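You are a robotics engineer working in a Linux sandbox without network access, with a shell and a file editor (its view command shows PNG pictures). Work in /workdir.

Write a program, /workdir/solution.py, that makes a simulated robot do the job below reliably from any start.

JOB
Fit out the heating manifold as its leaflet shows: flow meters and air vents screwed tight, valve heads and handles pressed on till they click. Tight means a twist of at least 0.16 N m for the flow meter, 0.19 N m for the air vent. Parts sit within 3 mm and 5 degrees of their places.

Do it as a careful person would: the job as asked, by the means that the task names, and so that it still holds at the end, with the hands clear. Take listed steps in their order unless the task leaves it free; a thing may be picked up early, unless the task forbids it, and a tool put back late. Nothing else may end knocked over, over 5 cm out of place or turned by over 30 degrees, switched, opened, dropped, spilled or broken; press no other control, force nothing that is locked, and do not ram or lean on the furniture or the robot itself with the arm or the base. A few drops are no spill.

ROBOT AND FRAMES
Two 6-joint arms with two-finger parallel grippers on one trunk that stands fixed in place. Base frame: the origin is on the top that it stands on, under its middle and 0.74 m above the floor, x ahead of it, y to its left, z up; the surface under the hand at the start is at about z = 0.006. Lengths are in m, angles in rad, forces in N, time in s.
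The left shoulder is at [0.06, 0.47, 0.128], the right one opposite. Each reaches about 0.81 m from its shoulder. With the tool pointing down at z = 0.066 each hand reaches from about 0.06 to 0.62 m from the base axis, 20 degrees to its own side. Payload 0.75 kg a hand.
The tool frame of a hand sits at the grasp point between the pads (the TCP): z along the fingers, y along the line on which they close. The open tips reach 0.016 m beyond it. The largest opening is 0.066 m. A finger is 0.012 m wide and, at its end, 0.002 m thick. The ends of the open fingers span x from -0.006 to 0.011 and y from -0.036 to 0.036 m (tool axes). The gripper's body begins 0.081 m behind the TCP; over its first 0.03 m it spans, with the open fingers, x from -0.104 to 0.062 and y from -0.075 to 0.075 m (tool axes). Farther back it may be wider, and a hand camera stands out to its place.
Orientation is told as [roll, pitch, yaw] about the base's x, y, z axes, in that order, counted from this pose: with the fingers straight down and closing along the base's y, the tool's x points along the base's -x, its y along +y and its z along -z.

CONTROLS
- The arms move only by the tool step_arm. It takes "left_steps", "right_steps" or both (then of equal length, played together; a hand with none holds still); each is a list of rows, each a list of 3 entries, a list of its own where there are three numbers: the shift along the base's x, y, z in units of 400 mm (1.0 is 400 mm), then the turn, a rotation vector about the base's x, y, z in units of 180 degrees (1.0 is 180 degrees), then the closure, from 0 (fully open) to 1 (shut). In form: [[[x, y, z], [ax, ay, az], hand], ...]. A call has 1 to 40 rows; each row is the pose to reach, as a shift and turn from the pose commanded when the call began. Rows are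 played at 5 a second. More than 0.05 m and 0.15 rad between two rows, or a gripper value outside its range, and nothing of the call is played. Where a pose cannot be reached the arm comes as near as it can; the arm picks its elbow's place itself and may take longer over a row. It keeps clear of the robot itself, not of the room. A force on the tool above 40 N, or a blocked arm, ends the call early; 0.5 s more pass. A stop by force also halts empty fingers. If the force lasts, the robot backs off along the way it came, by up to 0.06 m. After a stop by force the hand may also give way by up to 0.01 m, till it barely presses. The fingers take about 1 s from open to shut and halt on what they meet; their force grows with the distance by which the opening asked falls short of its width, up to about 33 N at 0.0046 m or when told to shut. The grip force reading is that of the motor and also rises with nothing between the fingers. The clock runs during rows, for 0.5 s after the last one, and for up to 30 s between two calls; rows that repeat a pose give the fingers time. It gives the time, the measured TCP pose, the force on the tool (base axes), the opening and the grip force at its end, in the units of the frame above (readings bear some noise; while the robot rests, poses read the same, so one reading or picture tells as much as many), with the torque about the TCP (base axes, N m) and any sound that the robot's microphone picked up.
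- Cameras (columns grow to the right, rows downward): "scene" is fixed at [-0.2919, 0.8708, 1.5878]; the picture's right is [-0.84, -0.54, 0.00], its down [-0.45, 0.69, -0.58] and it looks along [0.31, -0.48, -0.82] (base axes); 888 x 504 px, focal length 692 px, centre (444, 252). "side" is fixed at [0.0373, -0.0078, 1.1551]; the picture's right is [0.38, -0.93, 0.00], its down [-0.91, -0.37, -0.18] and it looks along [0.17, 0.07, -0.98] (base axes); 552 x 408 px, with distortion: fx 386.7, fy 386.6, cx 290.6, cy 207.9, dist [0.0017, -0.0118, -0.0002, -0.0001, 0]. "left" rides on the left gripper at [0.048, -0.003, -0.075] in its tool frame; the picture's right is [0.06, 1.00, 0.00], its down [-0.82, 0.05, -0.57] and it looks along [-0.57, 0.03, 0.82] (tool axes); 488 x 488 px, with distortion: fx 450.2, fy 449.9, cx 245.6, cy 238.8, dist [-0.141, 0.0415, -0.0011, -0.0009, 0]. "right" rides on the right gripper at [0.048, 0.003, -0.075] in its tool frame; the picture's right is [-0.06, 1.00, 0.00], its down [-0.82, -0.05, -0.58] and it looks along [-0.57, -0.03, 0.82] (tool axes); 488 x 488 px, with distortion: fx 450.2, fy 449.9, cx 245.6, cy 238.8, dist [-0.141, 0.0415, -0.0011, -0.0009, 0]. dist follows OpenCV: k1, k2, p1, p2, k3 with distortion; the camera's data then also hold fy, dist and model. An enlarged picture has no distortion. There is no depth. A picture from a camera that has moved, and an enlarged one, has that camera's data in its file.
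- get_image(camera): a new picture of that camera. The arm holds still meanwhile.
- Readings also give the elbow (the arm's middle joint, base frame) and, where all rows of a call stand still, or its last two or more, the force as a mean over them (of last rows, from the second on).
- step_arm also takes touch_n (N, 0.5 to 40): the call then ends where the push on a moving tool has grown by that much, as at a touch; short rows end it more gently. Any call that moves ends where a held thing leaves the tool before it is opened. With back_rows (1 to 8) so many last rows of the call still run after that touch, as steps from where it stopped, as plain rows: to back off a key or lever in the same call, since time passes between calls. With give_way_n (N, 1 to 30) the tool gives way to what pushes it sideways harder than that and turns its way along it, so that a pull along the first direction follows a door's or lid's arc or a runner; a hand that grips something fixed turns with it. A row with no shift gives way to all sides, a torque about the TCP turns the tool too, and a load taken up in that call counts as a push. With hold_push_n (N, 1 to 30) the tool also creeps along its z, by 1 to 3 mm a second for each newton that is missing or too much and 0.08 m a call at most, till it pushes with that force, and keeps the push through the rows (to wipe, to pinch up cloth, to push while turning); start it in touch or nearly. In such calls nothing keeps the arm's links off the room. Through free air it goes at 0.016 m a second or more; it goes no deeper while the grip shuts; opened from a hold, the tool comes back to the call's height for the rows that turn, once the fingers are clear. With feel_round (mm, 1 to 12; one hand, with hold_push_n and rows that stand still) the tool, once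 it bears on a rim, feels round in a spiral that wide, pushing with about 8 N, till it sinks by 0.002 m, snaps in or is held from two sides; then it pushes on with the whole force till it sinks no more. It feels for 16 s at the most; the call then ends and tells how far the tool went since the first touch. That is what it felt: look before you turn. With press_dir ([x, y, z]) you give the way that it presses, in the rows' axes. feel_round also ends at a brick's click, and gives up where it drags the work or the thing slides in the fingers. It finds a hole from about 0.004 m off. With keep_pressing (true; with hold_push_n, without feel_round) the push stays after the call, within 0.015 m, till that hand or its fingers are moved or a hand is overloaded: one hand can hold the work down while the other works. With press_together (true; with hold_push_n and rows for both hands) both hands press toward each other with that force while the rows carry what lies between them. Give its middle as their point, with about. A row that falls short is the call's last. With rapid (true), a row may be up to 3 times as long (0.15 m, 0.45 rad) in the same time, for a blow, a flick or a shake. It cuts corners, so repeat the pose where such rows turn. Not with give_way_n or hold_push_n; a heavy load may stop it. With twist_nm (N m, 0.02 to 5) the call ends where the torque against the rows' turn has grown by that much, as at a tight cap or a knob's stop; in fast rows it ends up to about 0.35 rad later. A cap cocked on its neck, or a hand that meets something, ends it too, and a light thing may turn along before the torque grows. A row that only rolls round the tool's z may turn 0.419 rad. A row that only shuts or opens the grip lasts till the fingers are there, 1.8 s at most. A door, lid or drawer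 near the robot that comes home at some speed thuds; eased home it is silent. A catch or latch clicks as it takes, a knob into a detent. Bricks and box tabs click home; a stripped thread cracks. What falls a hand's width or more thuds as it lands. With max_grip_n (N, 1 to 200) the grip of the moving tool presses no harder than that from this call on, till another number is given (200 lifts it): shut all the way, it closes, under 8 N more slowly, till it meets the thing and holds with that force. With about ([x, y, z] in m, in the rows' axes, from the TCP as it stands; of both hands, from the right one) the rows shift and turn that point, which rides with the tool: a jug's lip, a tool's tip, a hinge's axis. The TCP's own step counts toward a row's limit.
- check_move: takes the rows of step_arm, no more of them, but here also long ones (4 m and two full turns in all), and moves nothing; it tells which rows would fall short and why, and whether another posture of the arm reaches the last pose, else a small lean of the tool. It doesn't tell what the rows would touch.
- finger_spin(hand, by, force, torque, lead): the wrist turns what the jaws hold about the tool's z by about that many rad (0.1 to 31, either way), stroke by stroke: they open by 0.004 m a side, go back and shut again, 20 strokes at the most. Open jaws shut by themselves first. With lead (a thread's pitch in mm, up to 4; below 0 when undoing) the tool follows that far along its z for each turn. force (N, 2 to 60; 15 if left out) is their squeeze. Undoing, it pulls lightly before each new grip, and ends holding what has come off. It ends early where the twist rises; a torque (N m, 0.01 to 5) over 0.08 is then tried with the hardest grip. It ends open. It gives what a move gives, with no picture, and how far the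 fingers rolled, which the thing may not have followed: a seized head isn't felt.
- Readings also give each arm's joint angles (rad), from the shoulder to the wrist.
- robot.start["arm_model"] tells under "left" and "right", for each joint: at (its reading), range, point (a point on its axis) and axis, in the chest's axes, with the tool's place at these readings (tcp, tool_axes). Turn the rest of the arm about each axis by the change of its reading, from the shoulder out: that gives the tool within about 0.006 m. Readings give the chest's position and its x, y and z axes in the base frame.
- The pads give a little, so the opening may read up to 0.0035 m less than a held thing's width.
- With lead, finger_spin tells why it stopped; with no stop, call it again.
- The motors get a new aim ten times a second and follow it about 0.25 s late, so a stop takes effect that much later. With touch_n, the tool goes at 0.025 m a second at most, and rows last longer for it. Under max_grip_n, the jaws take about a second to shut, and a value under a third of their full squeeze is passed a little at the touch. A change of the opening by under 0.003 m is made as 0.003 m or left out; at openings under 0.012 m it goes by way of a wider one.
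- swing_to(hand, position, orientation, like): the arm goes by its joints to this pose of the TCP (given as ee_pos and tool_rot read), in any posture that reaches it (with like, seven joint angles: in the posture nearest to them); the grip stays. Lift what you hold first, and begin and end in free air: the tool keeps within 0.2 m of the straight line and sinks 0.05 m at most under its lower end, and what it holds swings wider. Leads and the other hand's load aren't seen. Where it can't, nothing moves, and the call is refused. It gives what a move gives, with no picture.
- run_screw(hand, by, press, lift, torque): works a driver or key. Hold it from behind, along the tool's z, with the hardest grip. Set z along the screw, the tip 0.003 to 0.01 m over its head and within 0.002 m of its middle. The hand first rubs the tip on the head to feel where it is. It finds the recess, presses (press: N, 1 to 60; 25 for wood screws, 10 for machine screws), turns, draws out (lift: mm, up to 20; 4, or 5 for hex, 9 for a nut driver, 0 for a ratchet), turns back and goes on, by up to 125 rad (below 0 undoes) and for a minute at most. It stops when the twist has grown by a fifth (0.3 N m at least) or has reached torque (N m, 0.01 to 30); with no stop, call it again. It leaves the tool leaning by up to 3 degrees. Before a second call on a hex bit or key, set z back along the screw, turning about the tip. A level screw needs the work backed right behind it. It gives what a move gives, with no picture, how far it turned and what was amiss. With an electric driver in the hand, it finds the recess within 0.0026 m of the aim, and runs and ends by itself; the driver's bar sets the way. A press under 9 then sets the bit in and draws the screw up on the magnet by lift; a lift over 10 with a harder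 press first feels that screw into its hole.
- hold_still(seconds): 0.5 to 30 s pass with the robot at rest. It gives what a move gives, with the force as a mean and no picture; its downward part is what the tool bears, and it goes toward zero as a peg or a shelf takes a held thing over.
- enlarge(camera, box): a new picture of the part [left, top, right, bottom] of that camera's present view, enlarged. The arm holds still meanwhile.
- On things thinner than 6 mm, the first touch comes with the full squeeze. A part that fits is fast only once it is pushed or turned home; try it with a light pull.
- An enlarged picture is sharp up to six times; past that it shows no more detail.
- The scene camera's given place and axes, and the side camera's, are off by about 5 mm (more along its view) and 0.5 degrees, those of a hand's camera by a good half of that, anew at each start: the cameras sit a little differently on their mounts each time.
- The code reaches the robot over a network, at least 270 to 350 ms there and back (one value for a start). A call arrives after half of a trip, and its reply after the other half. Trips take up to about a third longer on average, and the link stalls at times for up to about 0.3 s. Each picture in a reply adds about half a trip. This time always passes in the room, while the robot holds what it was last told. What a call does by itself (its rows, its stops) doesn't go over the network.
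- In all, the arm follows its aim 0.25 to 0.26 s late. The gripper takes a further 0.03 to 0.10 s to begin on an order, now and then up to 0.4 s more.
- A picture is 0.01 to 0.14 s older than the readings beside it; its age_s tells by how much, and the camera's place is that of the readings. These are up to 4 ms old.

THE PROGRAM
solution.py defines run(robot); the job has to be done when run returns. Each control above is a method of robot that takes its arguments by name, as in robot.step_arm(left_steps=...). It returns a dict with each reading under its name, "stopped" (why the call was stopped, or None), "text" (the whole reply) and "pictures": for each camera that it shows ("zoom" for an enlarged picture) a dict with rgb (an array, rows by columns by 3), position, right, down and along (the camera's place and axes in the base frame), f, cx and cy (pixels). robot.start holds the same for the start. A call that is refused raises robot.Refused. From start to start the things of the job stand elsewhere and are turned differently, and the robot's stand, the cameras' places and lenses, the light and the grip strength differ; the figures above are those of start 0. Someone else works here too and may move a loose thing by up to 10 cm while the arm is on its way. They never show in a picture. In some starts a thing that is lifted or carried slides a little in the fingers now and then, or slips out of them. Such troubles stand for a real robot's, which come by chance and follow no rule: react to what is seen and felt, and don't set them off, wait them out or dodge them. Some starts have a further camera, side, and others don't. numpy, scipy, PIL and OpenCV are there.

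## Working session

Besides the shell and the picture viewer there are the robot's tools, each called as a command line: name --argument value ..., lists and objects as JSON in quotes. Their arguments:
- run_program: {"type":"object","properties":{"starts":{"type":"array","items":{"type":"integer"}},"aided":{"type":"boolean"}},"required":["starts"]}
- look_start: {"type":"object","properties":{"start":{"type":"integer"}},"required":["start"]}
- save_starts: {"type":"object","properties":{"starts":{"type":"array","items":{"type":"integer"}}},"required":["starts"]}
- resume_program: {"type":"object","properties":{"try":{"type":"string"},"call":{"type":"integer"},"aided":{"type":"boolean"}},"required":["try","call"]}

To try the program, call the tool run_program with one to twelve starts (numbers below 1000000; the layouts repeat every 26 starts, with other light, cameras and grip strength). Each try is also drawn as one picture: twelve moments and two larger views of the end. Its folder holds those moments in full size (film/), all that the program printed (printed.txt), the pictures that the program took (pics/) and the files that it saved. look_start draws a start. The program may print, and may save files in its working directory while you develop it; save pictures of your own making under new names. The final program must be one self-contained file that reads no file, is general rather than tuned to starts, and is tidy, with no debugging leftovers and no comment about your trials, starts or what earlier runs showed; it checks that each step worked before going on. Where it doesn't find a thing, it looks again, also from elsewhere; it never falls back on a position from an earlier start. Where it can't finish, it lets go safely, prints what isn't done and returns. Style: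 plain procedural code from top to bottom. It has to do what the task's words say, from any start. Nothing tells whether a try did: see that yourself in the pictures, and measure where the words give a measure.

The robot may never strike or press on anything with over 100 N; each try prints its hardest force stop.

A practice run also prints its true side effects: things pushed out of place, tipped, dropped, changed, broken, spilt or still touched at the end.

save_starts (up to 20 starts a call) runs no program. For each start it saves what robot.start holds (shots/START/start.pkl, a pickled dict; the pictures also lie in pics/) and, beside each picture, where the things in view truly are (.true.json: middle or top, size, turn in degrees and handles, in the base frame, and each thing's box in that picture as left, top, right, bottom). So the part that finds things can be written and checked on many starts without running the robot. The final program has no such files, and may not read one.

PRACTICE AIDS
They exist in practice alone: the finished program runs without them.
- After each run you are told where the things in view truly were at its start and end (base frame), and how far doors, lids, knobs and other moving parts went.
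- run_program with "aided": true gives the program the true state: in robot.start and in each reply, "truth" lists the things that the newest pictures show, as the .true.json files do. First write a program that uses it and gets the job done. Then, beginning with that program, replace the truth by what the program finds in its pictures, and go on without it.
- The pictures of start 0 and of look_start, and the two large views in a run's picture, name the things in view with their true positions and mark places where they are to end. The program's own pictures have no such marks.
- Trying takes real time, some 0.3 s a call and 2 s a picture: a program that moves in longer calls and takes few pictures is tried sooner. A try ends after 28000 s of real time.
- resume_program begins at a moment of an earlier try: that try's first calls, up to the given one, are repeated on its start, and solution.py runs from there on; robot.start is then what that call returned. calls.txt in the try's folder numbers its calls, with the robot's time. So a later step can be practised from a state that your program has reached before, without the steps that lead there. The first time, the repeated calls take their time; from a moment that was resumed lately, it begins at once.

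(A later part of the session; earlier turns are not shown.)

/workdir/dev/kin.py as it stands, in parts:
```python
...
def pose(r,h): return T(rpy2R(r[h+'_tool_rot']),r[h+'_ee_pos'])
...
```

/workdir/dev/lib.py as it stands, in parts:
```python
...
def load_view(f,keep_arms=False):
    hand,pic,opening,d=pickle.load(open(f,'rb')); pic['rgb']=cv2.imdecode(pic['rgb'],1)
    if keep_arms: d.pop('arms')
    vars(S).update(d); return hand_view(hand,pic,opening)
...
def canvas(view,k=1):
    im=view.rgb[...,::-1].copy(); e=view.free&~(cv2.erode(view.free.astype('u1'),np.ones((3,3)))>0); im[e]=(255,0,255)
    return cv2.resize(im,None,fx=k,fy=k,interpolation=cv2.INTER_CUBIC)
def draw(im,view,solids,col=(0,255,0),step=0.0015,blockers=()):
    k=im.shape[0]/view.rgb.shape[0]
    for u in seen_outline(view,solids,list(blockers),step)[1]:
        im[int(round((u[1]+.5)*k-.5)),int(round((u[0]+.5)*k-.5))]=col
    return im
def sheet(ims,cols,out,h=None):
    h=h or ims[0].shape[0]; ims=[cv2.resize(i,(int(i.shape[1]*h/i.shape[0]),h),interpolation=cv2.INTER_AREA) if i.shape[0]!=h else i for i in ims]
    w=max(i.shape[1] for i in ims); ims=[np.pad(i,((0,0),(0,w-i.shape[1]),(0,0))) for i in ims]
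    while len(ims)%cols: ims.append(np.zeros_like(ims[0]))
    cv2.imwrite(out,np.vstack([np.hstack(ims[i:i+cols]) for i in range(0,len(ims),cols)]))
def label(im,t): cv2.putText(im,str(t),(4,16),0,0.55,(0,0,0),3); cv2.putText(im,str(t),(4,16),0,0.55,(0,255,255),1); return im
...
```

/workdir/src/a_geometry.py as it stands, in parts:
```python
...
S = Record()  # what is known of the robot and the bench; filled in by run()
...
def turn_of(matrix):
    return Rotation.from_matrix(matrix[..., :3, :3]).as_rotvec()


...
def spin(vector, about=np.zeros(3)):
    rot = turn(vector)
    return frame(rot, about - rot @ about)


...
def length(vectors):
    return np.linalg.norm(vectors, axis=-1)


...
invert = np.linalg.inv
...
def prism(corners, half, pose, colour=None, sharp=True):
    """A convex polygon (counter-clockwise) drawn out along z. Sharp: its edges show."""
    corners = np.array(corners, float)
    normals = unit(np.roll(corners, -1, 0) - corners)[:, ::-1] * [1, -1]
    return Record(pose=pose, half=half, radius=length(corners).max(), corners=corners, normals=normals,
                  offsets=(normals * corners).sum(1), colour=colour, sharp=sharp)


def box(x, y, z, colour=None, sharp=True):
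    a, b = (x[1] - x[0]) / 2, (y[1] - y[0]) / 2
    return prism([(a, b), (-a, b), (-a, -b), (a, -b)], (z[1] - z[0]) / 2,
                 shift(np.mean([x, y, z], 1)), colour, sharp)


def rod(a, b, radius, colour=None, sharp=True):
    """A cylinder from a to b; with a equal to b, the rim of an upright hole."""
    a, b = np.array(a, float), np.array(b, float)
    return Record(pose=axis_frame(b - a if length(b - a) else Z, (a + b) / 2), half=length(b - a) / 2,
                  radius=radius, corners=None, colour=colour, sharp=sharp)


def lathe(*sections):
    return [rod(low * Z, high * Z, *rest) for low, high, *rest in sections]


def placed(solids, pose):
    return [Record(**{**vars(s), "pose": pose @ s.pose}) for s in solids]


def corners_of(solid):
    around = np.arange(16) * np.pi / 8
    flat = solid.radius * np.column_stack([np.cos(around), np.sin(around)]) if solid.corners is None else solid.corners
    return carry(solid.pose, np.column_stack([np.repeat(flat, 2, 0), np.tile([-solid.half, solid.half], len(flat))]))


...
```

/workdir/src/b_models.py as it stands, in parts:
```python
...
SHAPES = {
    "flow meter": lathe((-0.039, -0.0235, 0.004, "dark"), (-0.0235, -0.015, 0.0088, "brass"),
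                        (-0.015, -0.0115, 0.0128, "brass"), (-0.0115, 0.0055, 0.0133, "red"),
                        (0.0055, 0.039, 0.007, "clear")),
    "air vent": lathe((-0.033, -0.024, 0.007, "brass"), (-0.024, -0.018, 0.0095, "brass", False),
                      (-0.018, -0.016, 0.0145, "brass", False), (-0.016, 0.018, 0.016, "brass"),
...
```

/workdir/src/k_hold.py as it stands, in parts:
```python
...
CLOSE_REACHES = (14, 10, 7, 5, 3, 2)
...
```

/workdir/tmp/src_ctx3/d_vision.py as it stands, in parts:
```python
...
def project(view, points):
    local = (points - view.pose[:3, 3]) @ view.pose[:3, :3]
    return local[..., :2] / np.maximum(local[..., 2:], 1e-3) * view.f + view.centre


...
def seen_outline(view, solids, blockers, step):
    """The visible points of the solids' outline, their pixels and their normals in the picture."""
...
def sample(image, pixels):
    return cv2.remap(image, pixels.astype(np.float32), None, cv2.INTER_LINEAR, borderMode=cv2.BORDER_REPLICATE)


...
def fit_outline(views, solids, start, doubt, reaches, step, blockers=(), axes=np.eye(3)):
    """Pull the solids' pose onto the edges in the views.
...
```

View /workdir/tmp/a.png

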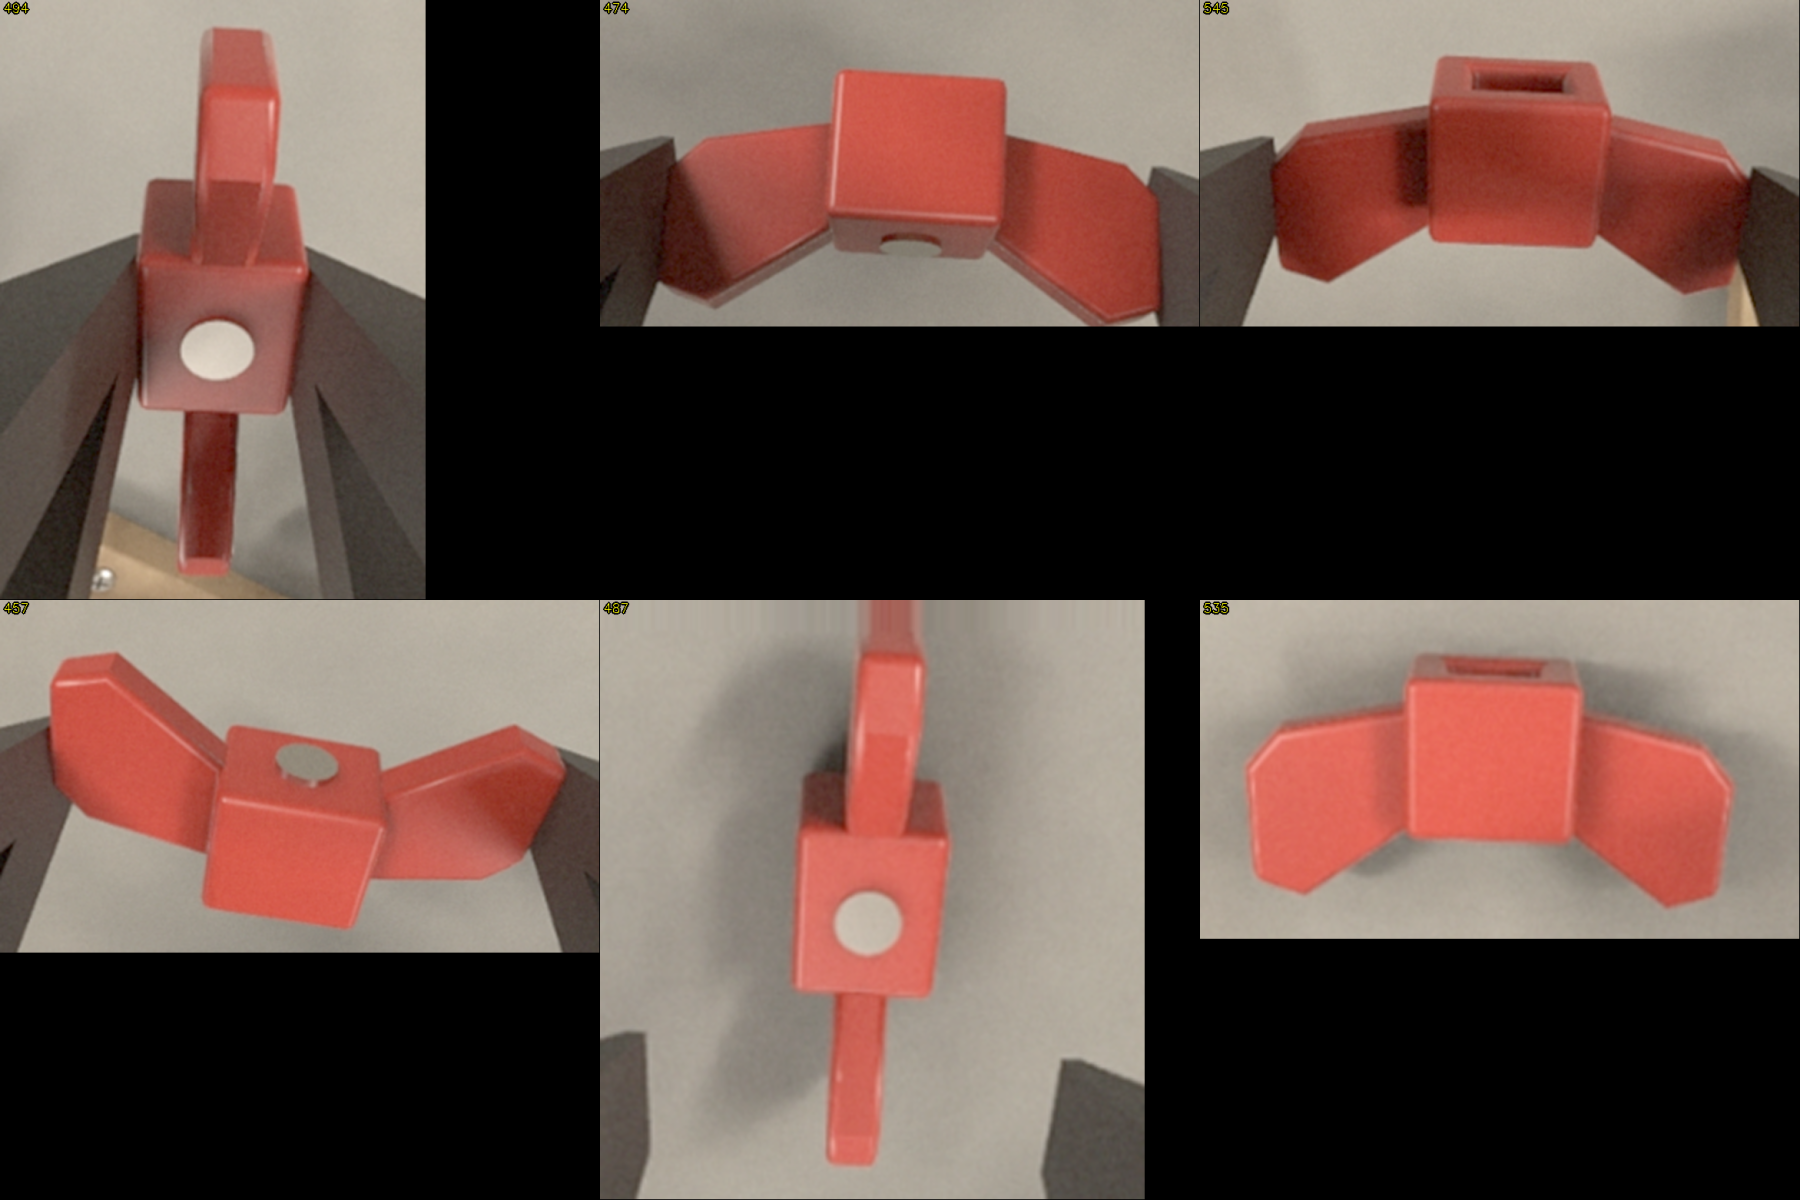

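```bash
cd /workdir; ls shots | head -30; ls shots/*/pics | head; python3 - <<'E'
import json,glob
f=sorted(glob.glob('/workdir/shots/*/pics/*scene*.true.json'))[0]
d=json.load(open(f))
for t in (d if isinstance(d,list) else d['things']):
    if any(k in str(t) for k in ('handle','vent','stem')): print(t)
E
ls runs; grep -l 'in hand' runs/*/log.txt
```

```text
0
1
10
11
12
13
14
15
16
17
18
19
2
20
21
22
23
24
25
3
4
5
6
7
8
9
shots/0/pics:
000_left.json
000_left.png
000_left.true.json
000_right.json
000_right.png
000_right.true.json
000_scene.json
000_scene.png
000_scene.true.json
{'name': 'air vent', 'centre': [0.285, -0.368, 0.017], 'size': [0.034, 0.034, 0.066], 'yaw': -30.0, 'tilt': 88, 'foot_top_z': [-0.004, 0.038], 'box': [496, 172, 518, 186]}
{'name': 'air vent', 'centre': [0.435, -0.311, 0.016], 'size': [0.034, 0.034, 0.066], 'yaw': -176.0, 'tilt': 88, 'foot_top_z': [-0.005, 0.037], 'box': [448, 164, 463, 181]}
{'name': 'valve handle', 'centre': [0.129, 0.156, 0.008], 'size': [0.056, 0.016, 0.026], 'yaw': 93.0, 'tilt': 90, 'foot_top_z': [0.0, 0.016], 'box': [450, 328, 465, 347]}
{'name': 'valve handle', 'centre': [0.248, 0.021, 0.008], 'size': [0.056, 0.016, 0.026], 'yaw': 103.0, 'tilt': 90, 'foot_top_z': [0.0, 0.016], 'box': [440, 270, 453, 288]}
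002_start1
004_start1
005_start1
006_start1
006_start13
006_start15
006_start18
007_start1
007_start13
007_start15
008_start1
009_start1
010_start1
011_start1
012_start1
013_start1
013_start3
014_start1
015_start1
016_start1
017_start1
018_start1
019_start28
019_start30
019_start34
019_start42
020_start26
020_start31
020_start33
020_start36
020_start37
020_start38
021_start26
022_start26
023_start26
024_start26
025_start26
026_start26
027_start26
028_start26
029_start26
030_start26
runs/016_start1/log.txt
runs/022_start26/log.txt
runs/028_start26/log.txt
runs/029_start26/log.txt
runs/030_start26/log.txt
```

```bash
cd /workdir; cat > dev/shape.py <<'E'
exec(open('/workdir/dev/lib.py').read())
def strength(view,solids,blockers=()):
    _,px,n=seen_outline(view,solids,list(blockers),0.0008)
    if not len(px): return np.zeros(0)
    t=np.array([-0.7,0.7]); across=px[:,None]+t[:,None]*n[:,None]
    tone=sample(view.tone,across)
    return np.sqrt(length(tone[:,1]-tone[:,0]))
def refine_shape(make,params,items,free,rounds=3,step=0.0005):
    """items: list of (view,pose,doubt,axes)"""
    def poses(p,items,reaches=(4,3,2)):
        return [(v,fit_outline([v],make(p),q,d,reaches,0.001,axes=a).pose,d,a) for v,q,d,a in items]
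    def score(p,items):
        return np.mean([strength(v,placed(make(p),q)).mean() for v,q,_,_ in items])
    base=items; items=poses(params,items,(10,7,5,3,2))
    for r in range(rounds):
        for k in free:
            best=(score(params,items),params[k])
            for d in step*np.array([-4,-3,-2,-1.5,-1,-.5,.5,1,1.5,2,3,4])/(1+r):
                p=dict(params); p[k]+=d; best=max(best,(score(p,items),p[k]))
            params[k]=best[1]
        items=poses(params,items); print(r,round(score(params,items),4),{k:round(v*1000,2) for k,v in params.items()},flush=True)
    return params,items
def held_item(run,n):
    v=load_view(glob.glob(f'/workdir/runs/{run}*/views/{n:04d}.pkl')[0]); return v,S.arms[v.hand].held
def show(make,params,items,out='/workdir/tmp/a.png',cols=4,size=420):
    ims=[]
    for v,q,_,_ in items:
        im=canvas(v,3); im=(255*(im/255)**0.7).astype('u1'); draw(im,v,placed(make(params),q),step=0.0004)
        px=project(v,np.vstack([corners_of(s) for s in placed(make(params),q)]))*3; c=(px.min(0)+px.max(0))/2; h=(px.max(0)-px.min(0)).max()/2+30
        ims.append(cv2.warpAffine(im,np.array([[1,0,h-c[0]],[0,1,h-c[1]]]),(int(2*h),int(2*h))))
    sheet(ims,cols,out,size)
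E
cat > tmp/h2.py <<'E'
exec(open('/workdir/dev/shape.py').read())
def make(p):
    wing=[(p['hx'],p['z1']),(p['x2'],p['z2']),(p['x3'],p['z3']),(p['x4'],p['z4']),(p['x5'],p['z5']),(p['hx'],p['z6'])]
    return [box((-p['hx'],p['hx']),(-p['hy'],p['hy']),(p['lo'],p['hi']),'red'),rod(p['hi']*Z,(p['hi']+p['dh'])*Z,p['dr'],'grey'),
            box((-p['sx'],p['sx']),(-p['sy'],p['sy']),(p['lo']-1e-4,p['lo']),'red')]+[prism(wing,p['t'],spin(a*Z)@spin(np.pi/2*X),'red') for a in (0,np.pi)]
P={k:v/1000 for k,v in dict(hx=9.3,hy=8,lo=-13,hi=4,dh=1,dr=3.5,sx=5.5,sy=3.5,t=2.6,z1=-8,x2=24,z2=-5,x3=28,z3=-1.5,x4=28,z4=11,x5=22,z5=13,z6=3).items()}
items=[]
for n in (457,474,477,494,545,548,565,568,585,588,591):
    v,part=held_item('030',n); items.append((v,v.tool@part.grip,(0.002,0.001,0.002,0.02,0.05,0.02),v.tool[:3,:3]))
for n in (467,487,535,558,578,649):
    v=load_view(f'/workdir/runs/030_start26/views/{n:04d}.pkl'); part=min((p for p in S.parts if p.kind=='red handle'),key=lambda p:length(p.pose[:3,3]-v.tool[:3,3]))
    items.append((v,part.pose,(0.003,0.003,0.001,0.02,0.02,0.05),np.eye(3)))
start=[i[1] for i in items]
P,items=refine_shape(make,P,items,[k for k in P if k not in ('lo',)],4)
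for (v,q,_,_),s in zip(items,start): print(np.round((invert(v.tool)@q-invert(v.tool)@s)[:3,3]*1000,1),np.round(np.degrees(turn_of(invert(s)@q)),1),round(q[2,3]*1000,1))
show(make,P,items,cols=5,size=360)
E
time python3 tmp/h2.py
```

```text
0 0.2801 {'hx': 9.3, 'hy': np.float64(7.75), 'lo': -13.0, 'hi': 4.0, 'dh': 1.0, 'dr': 3.5, 'sx': np.float64(5.25), 'sy': np.float64(3.25), 't': np.float64(2.85), 'z1': np.float64(-9.0), 'x2': np.float64(25.0), 'z2': np.float64(-5.5), 'x3': np.float64(28.25), 'z3': -1.5, 'x4': np.float64(27.5), 'z4': np.float64(11.25), 'x5': 22.0, 'z5': 13.0, 'z6': np.float64(3.5)}
1 0.2845 {'hx': 9.3, 'hy': np.float64(7.75), 'lo': -13.0, 'hi': 4.0, 'dh': np.float64(1.25), 'dr': np.float64(3.62), 'sx': np.float64(5.25), 'sy': np.float64(2.88), 't': np.float64(2.85), 'z1': np.float64(-8.88), 'x2': np.float64(24.75), 'z2': np.float64(-5.62), 'x3': np.float64(28.12), 'z3': -1.5, 'x4': np.float64(27.5), 'z4': np.float64(11.25), 'x5': np.float64(22.25), 'z5': np.float64(13.12), 'z6': np.float64(3.75)}
2 0.2869 {'hx': 9.3, 'hy': np.float64(7.75), 'lo': -13.0, 'hi': np.float64(3.92), 'dh': np.float64(1.25), 'dr': np.float64(3.62), 'sx': np.float64(5.25), 'sy': np.float64(2.54), 't': np.float64(2.93), 'z1': np.float64(-8.79), 'x2': np.float64(24.58), 'z2': np.float64(-5.62), 'x3': np.float64(28.04), 'z3': np.float64(-1.33), 'x4': np.float64(27.5), 'z4': np.float64(11.33), 'x5': np.float64(22.42), 'z5': np.float64(13.12), 'z6': np.float64(3.75)}
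3 0.2873 {'hx': 9.3, 'hy': np.float64(7.75), 'lo': -13.0, 'hi': np.float64(3.92), 'dh': np.float64(1.25), 'dr': np.float64(3.62), 'sx': np.float64(5.19), 'sy': np.float64(2.17), 't': np.float64(2.93), 'z1': np.float64(-8.79), 'x2': np.float64(24.58), 'z2': np.float64(-5.62), 'x3': np.float64(28.29), 'z3': np.float64(-1.46), 'x4': np.float64(27.5), 'z4': np.float64(11.33), 'x5': np.float64(22.48), 'z5': np.float64(13.06), 'z6': np.float64(3.75)}
[-0.5  0.1  0.1] [-1.3  0.  -0. ] 57.0
[-0.2  0.2  0.5] [-2.3  0.8  0.6] 65.0
[-0.3  0.  -0.2] [-1.8  0.4  1. ] 61.2
[ 0.4 -0.1  0.7] [-0.2  1.1  0.7] 69.2
[ 0.7  0.1 -0.2] [ 1.4 -0.1  0.4] 66.0
[ 0.3 -0.4 -1.9] [ 2.5  0.1 -2.5] 54.6
[0.1 0.1 0.7] [-1.3 -0.1  0.2] 65.4
[-0.2  0.1 -0.7] [3.7 0.5 1.2] 61.3
[-0.7  0.1 -0.2] [-0.8 -0.8 -0.6] 71.6
[-0.3 -1.   0. ] [-0.6  0.  -0.1] 170.1
[-0.2 -1.1  0.4] [0.  0.6 0.1] 147.7
[ 0.8 -0.3  0.2] [ 0.4 -1.3 -1.5] 8.4
[-0.2 -2.2  0.6] [-0.3 -0.7 -1.2] 12.4
[-0.1 -0.3  0.2] [-0.2  0.8 -0.6] 7.7
[ 0.9 -0.6  1.8] [ 1.2 -1.1 -1.3] 7.3
[ 0.4  2.3 -0.2] [-0.3 -1.2  0.6] 13.2
[-0.3 -0.1 -0.3] [-0.2 -0.6  2.4] 12.9
real	0m37.597s
user	0m37.598s
sys	0m0.312s
```

View /workdir/tmp/a.png

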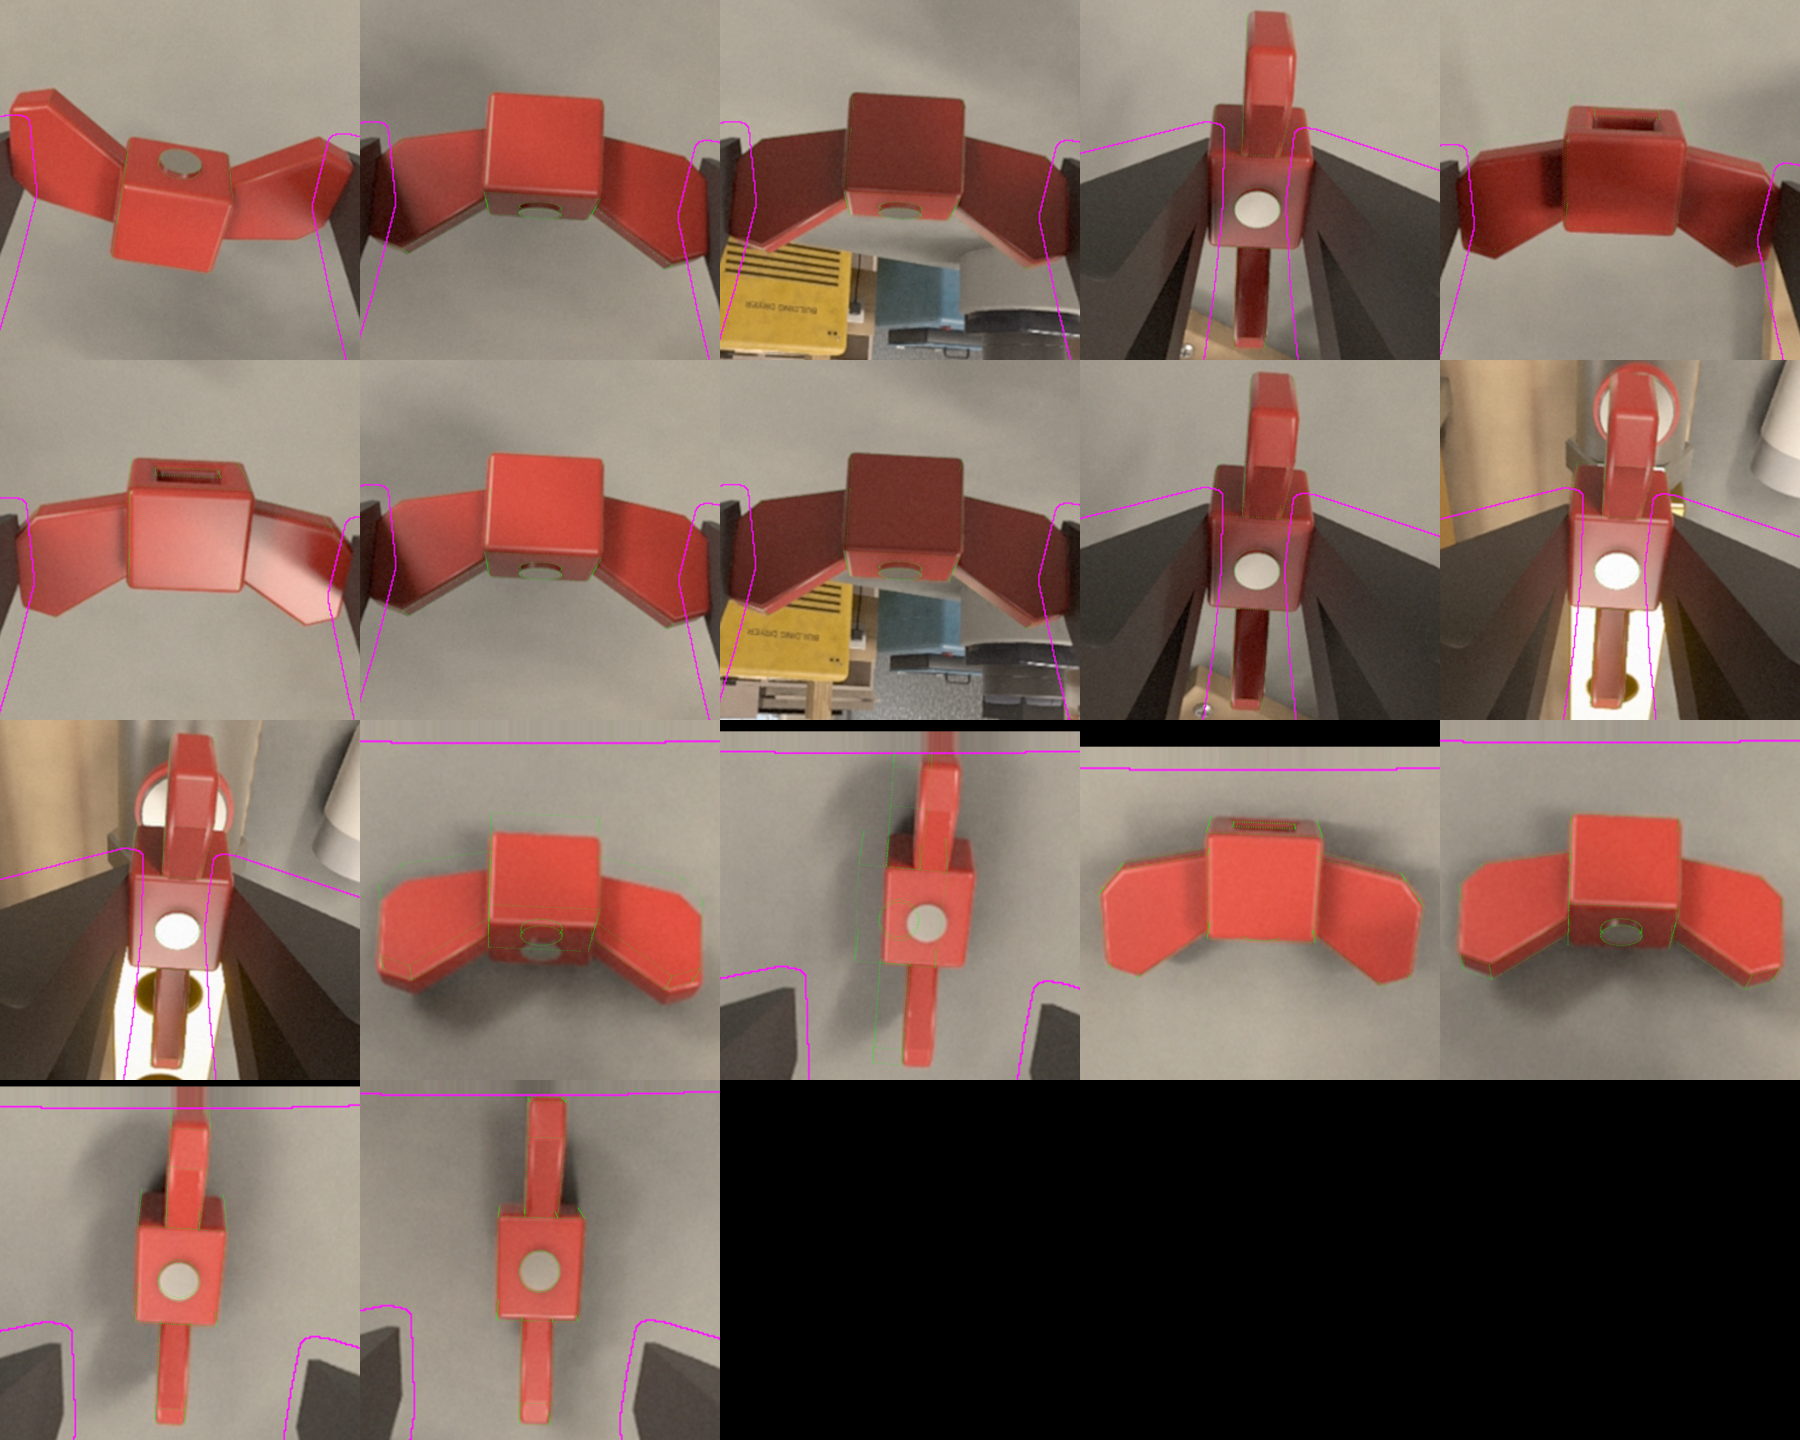

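```bash
cd /workdir; for r in 016 022 028 029 030; do echo $r; grep -E '\] (in hand|close|on seat)' runs/$r*/log.txt | awk '{printf "%s%s ",$1,$2}' | cut -c1-900; echo; ls runs/$r*/views | wc -l; done; cat > tmp/h1.py <<'E'
exec(open('/workdir/dev/lib.py').read())
ims=[]
for run,n in (('030',114),('030',189),('030',192),('030',109),('030',527)):
    fs=sorted(glob.glob(f'/workdir/runs/{run}*/views/*.pkl')); f=min(fs,key=lambda f:abs(int(f[-8:-4])-n))
    v=load_view(f)
    im=v.rgb[0:400,70:470,::-1]; im=(255*(im/255)**0.7).astype('u1')
    im=cv2.resize(im,None,fx=2,fy=2,interpolation=cv2.INTER_CUBIC)
    ims.append(label(im,f[-8:-4]))
sheet(ims,3,'/workdir/tmp/a.png',640)
E
python3 tmp/h1.py
```

```text
016
[56]in [60]in 

22
022
[118]in [121]in [125]in [129]in [132]in 

11
028
[115]in [119]in [123]in [131]in 

6
029
[115]in [119]in [127]in [130]in 

7
030
[109]close [117]in [120]in [123]in [131]in [135]in [145]in [149]in [159]in [163]in [173]close [177]close [181]close [189]in [192]in [195]in [206]close [216]in [219]in [222]in [229]in [236]on [276]close [283]in [286]in [296]close [303]in [306]in [309]in [319]close [329]in [332]in [335]in [343]in [349]on [391]close [399]close [447]close [454]in [457]in [467]close [474]in [477]in [487]close [494]in [497]in [500]in [509]in [513]in [521]in [527]on [535]close [545]in [548]in [558]close [565]in [568]in [578]close [585]in [588]in [591]in [601]in [605]in [616]in [620]in [630]in [634]in [645]close [649]close [659]in [662]in [665]in [676]in [680]in [687]in [691]in [698]in [702]in 

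93
```

View /workdir/tmp/a.png

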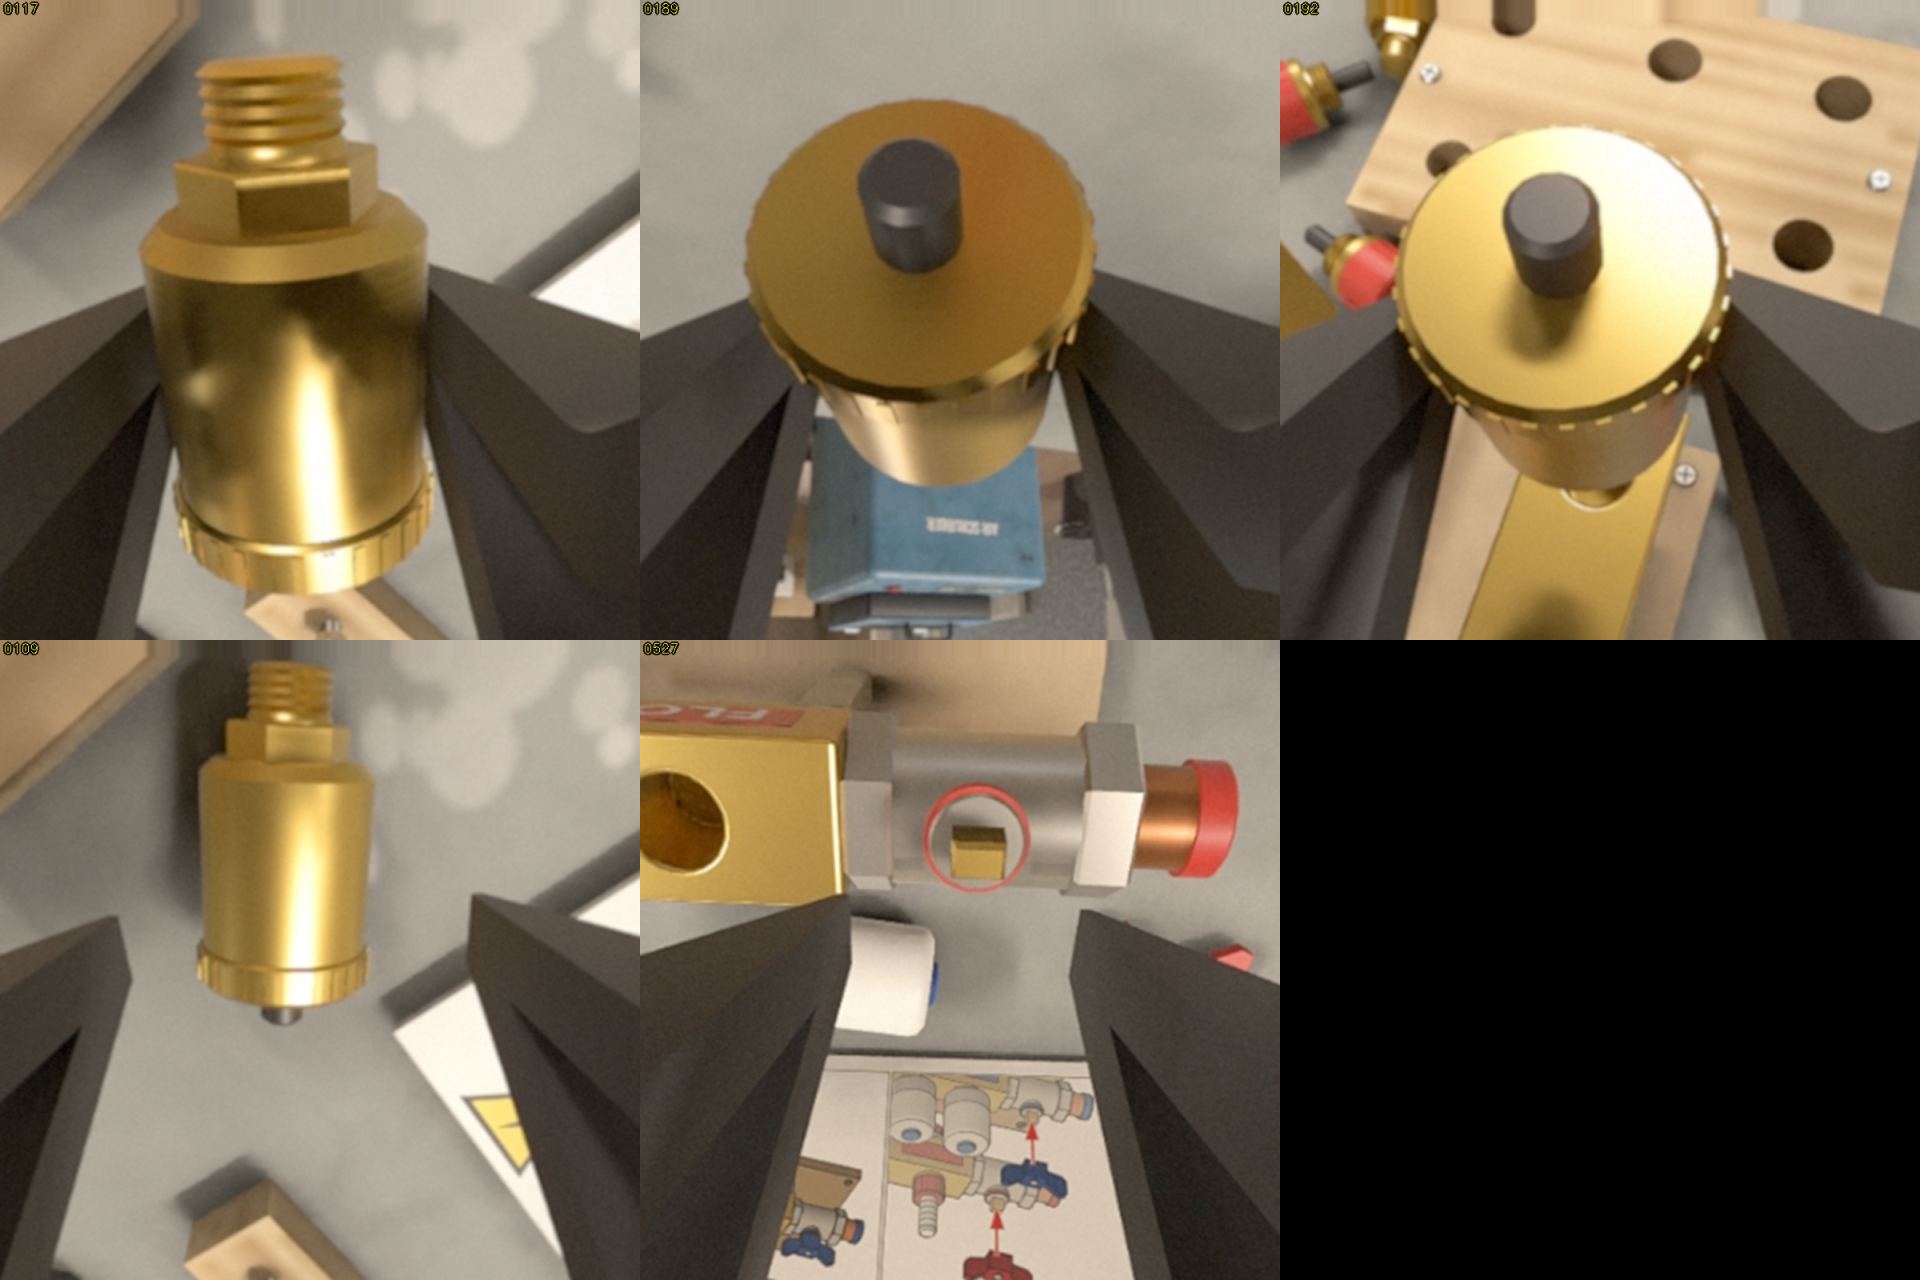

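```bash
cd /workdir; sed -i 's/{k:round(v\*1000,2)/{k:round(float(v)*1000,2)/; s/im\[int(round((u\[1\]+.5)\*k-.5)),int(round((u\[0\]+.5)\*k-.5))\]=col/a,b=int(round((u[1]+.5)*k-.5)),int(round((u[0]+.5)*k-.5)); im[a:a+1+(k>2),b:b+1+(k>2)]=col/' dev/shape.py dev/lib.py; sed -i 's/step=0.0004)/step=0.0008)/' dev/shape.py
cat > tmp/h3.py <<'E'
exec(open('/workdir/dev/shape.py').read())
def make(p):
    return lathe((p['lo'],p['z1'],p['r1'],'brass'),(p['z1'],p['z2'],p['r2'],'brass',False),(p['z2'],p['z3'],p['r3'],'brass',False),(p['z3'],p['z4'],p['r4'],'brass'),
       (p['z4'],p['z5'],p['r5'],'brass'),(p['z5'],p['z6'],p['r6'],'brass'),(p['z6'],p['hi'],p['r7'],'dark'))
P={k:v/1000 for k,v in dict(lo=-33,z1=-24,z2=-18,z3=-15.5,z4=18,z5=23.5,z6=24.5,hi=32.5,r1=7,r2=9.5,r3=14,r4=16,r5=17,r6=15.8,r7=4.3).items()}
items=[]
for n in (117,189,216,283,303,329,195,222,309,335):
    v,part=held_item('030',n); items.append((v,v.tool@part.grip,(0.003,0.0007,0.003,0.02,0.05,0.02),v.tool[:3,:3]))
for n in (109,181,206,276,296,319):
    v=load_view(f'/workdir/runs/030_start26/views/{n:04d}.pkl'); part=min((p for p in S.parts if p.kind=='air vent'),key=lambda p:length(p.pose[:3,3]-v.tool[:3,3]))
    q=fit_outline([v],SHAPES['air vent'],part.pose,[0.006, 0.006, 0.0015, 0.04, 0.04, 0.15],CLOSE_REACHES,0.002).pose
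    items.append((v,q,(0.003,0.003,0.001,0.02,0.02,0.05),np.eye(3)))
start=[i[1] for i in items]
P,items=refine_shape(make,P,items,[k for k in P if k not in ('z1','r2','r3','z2','r4')],3)
for (v,q,_,_),s in zip(items,start): print(np.round((invert(v.tool)@q-invert(v.tool)@s)[:3,3]*1000,1),np.round(np.degrees(turn_of(invert(s)@q)),1),round(q[2,3]*1000,1))
show(make,P,items,cols=4,size=450)
E
time python3 tmp/h3.py
```

```text
0 0.2492 {'lo': -31.0, 'z1': -24.0, 'z2': -18.0, 'z3': -15.5, 'z4': 17.25, 'z5': 24.0, 'z6': 24.5, 'hi': 32.5, 'r1': 6.75, 'r2': 9.5, 'r3': 14.0, 'r4': 16.0, 'r5': 17.0, 'r6': 15.8, 'r7': 4.55}
1 0.2575 {'lo': -31.0, 'z1': -24.0, 'z2': -18.0, 'z3': -15.5, 'z4': 17.12, 'z5': 23.0, 'z6': 24.62, 'hi': 32.38, 'r1': 6.75, 'r2': 9.5, 'r3': 14.0, 'r4': 16.0, 'r5': 17.0, 'r6': 15.8, 'r7': 4.42}
2 0.2588 {'lo': -31.0, 'z1': -24.0, 'z2': -18.0, 'z3': -15.5, 'z4': 17.12, 'z5': 23.17, 'z6': 24.71, 'hi': 32.38, 'r1': 6.83, 'r2': 9.5, 'r3': 14.0, 'r4': 16.0, 'r5': 17.0, 'r6': 15.8, 'r7': 4.42}
[ 0.1 -0.4 -1.4] [-2.  -0.2  0. ] 78.7
[ 1.3 -0.6 -2.1] [ 0.7 -0.3 -0. ] 76.1
[ 0.8  0.  -0.7] [0. 0. 0.] 72.1
[-0.1 -0.6  0.5] [ 0.5 -2.3  0.2] 64.3
[ 0.5 -0.5 -1.5] [-0.8  0.1 -0. ] 75.5
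[ 0.7 -0.6 -1.7] [-0.9 -0.3 -0. ] 70.0
[ 2.1  0.1 -3.5] [-1.9  0.1 -0. ] 64.3
[ 1.   0.1 -1.2] [-0.2  0.2  0. ] 151.4
[ 1.1  0.1 -1.1] [-0.3 -0.3 -0. ] 61.4
[ 1.4 -0.  -1.6] [-0.1 -0.1  0. ] 119.3
[ 0.3 -0.1 -2.3] [ 0.1 -0.1 -0. ] 19.1
[ 1.   0.  -1.4] [0.5 0.2 0. ] 16.5
[ 0.9  0.1 -0.3] [ 0.3 -0.3  0. ] 16.0
[-0.2 -0.9  0.5] [-0.3 -0.2 -0. ] 13.8
[ 0.9  0.  -1.1] [-0.5  0.1 -0. ] 16.2
[ 0.8 -0.  -1.3] [-0.6  0.1 -0. ] 16.7
real	0m10.424s
user	0m10.413s
sys	0m0.276s
```

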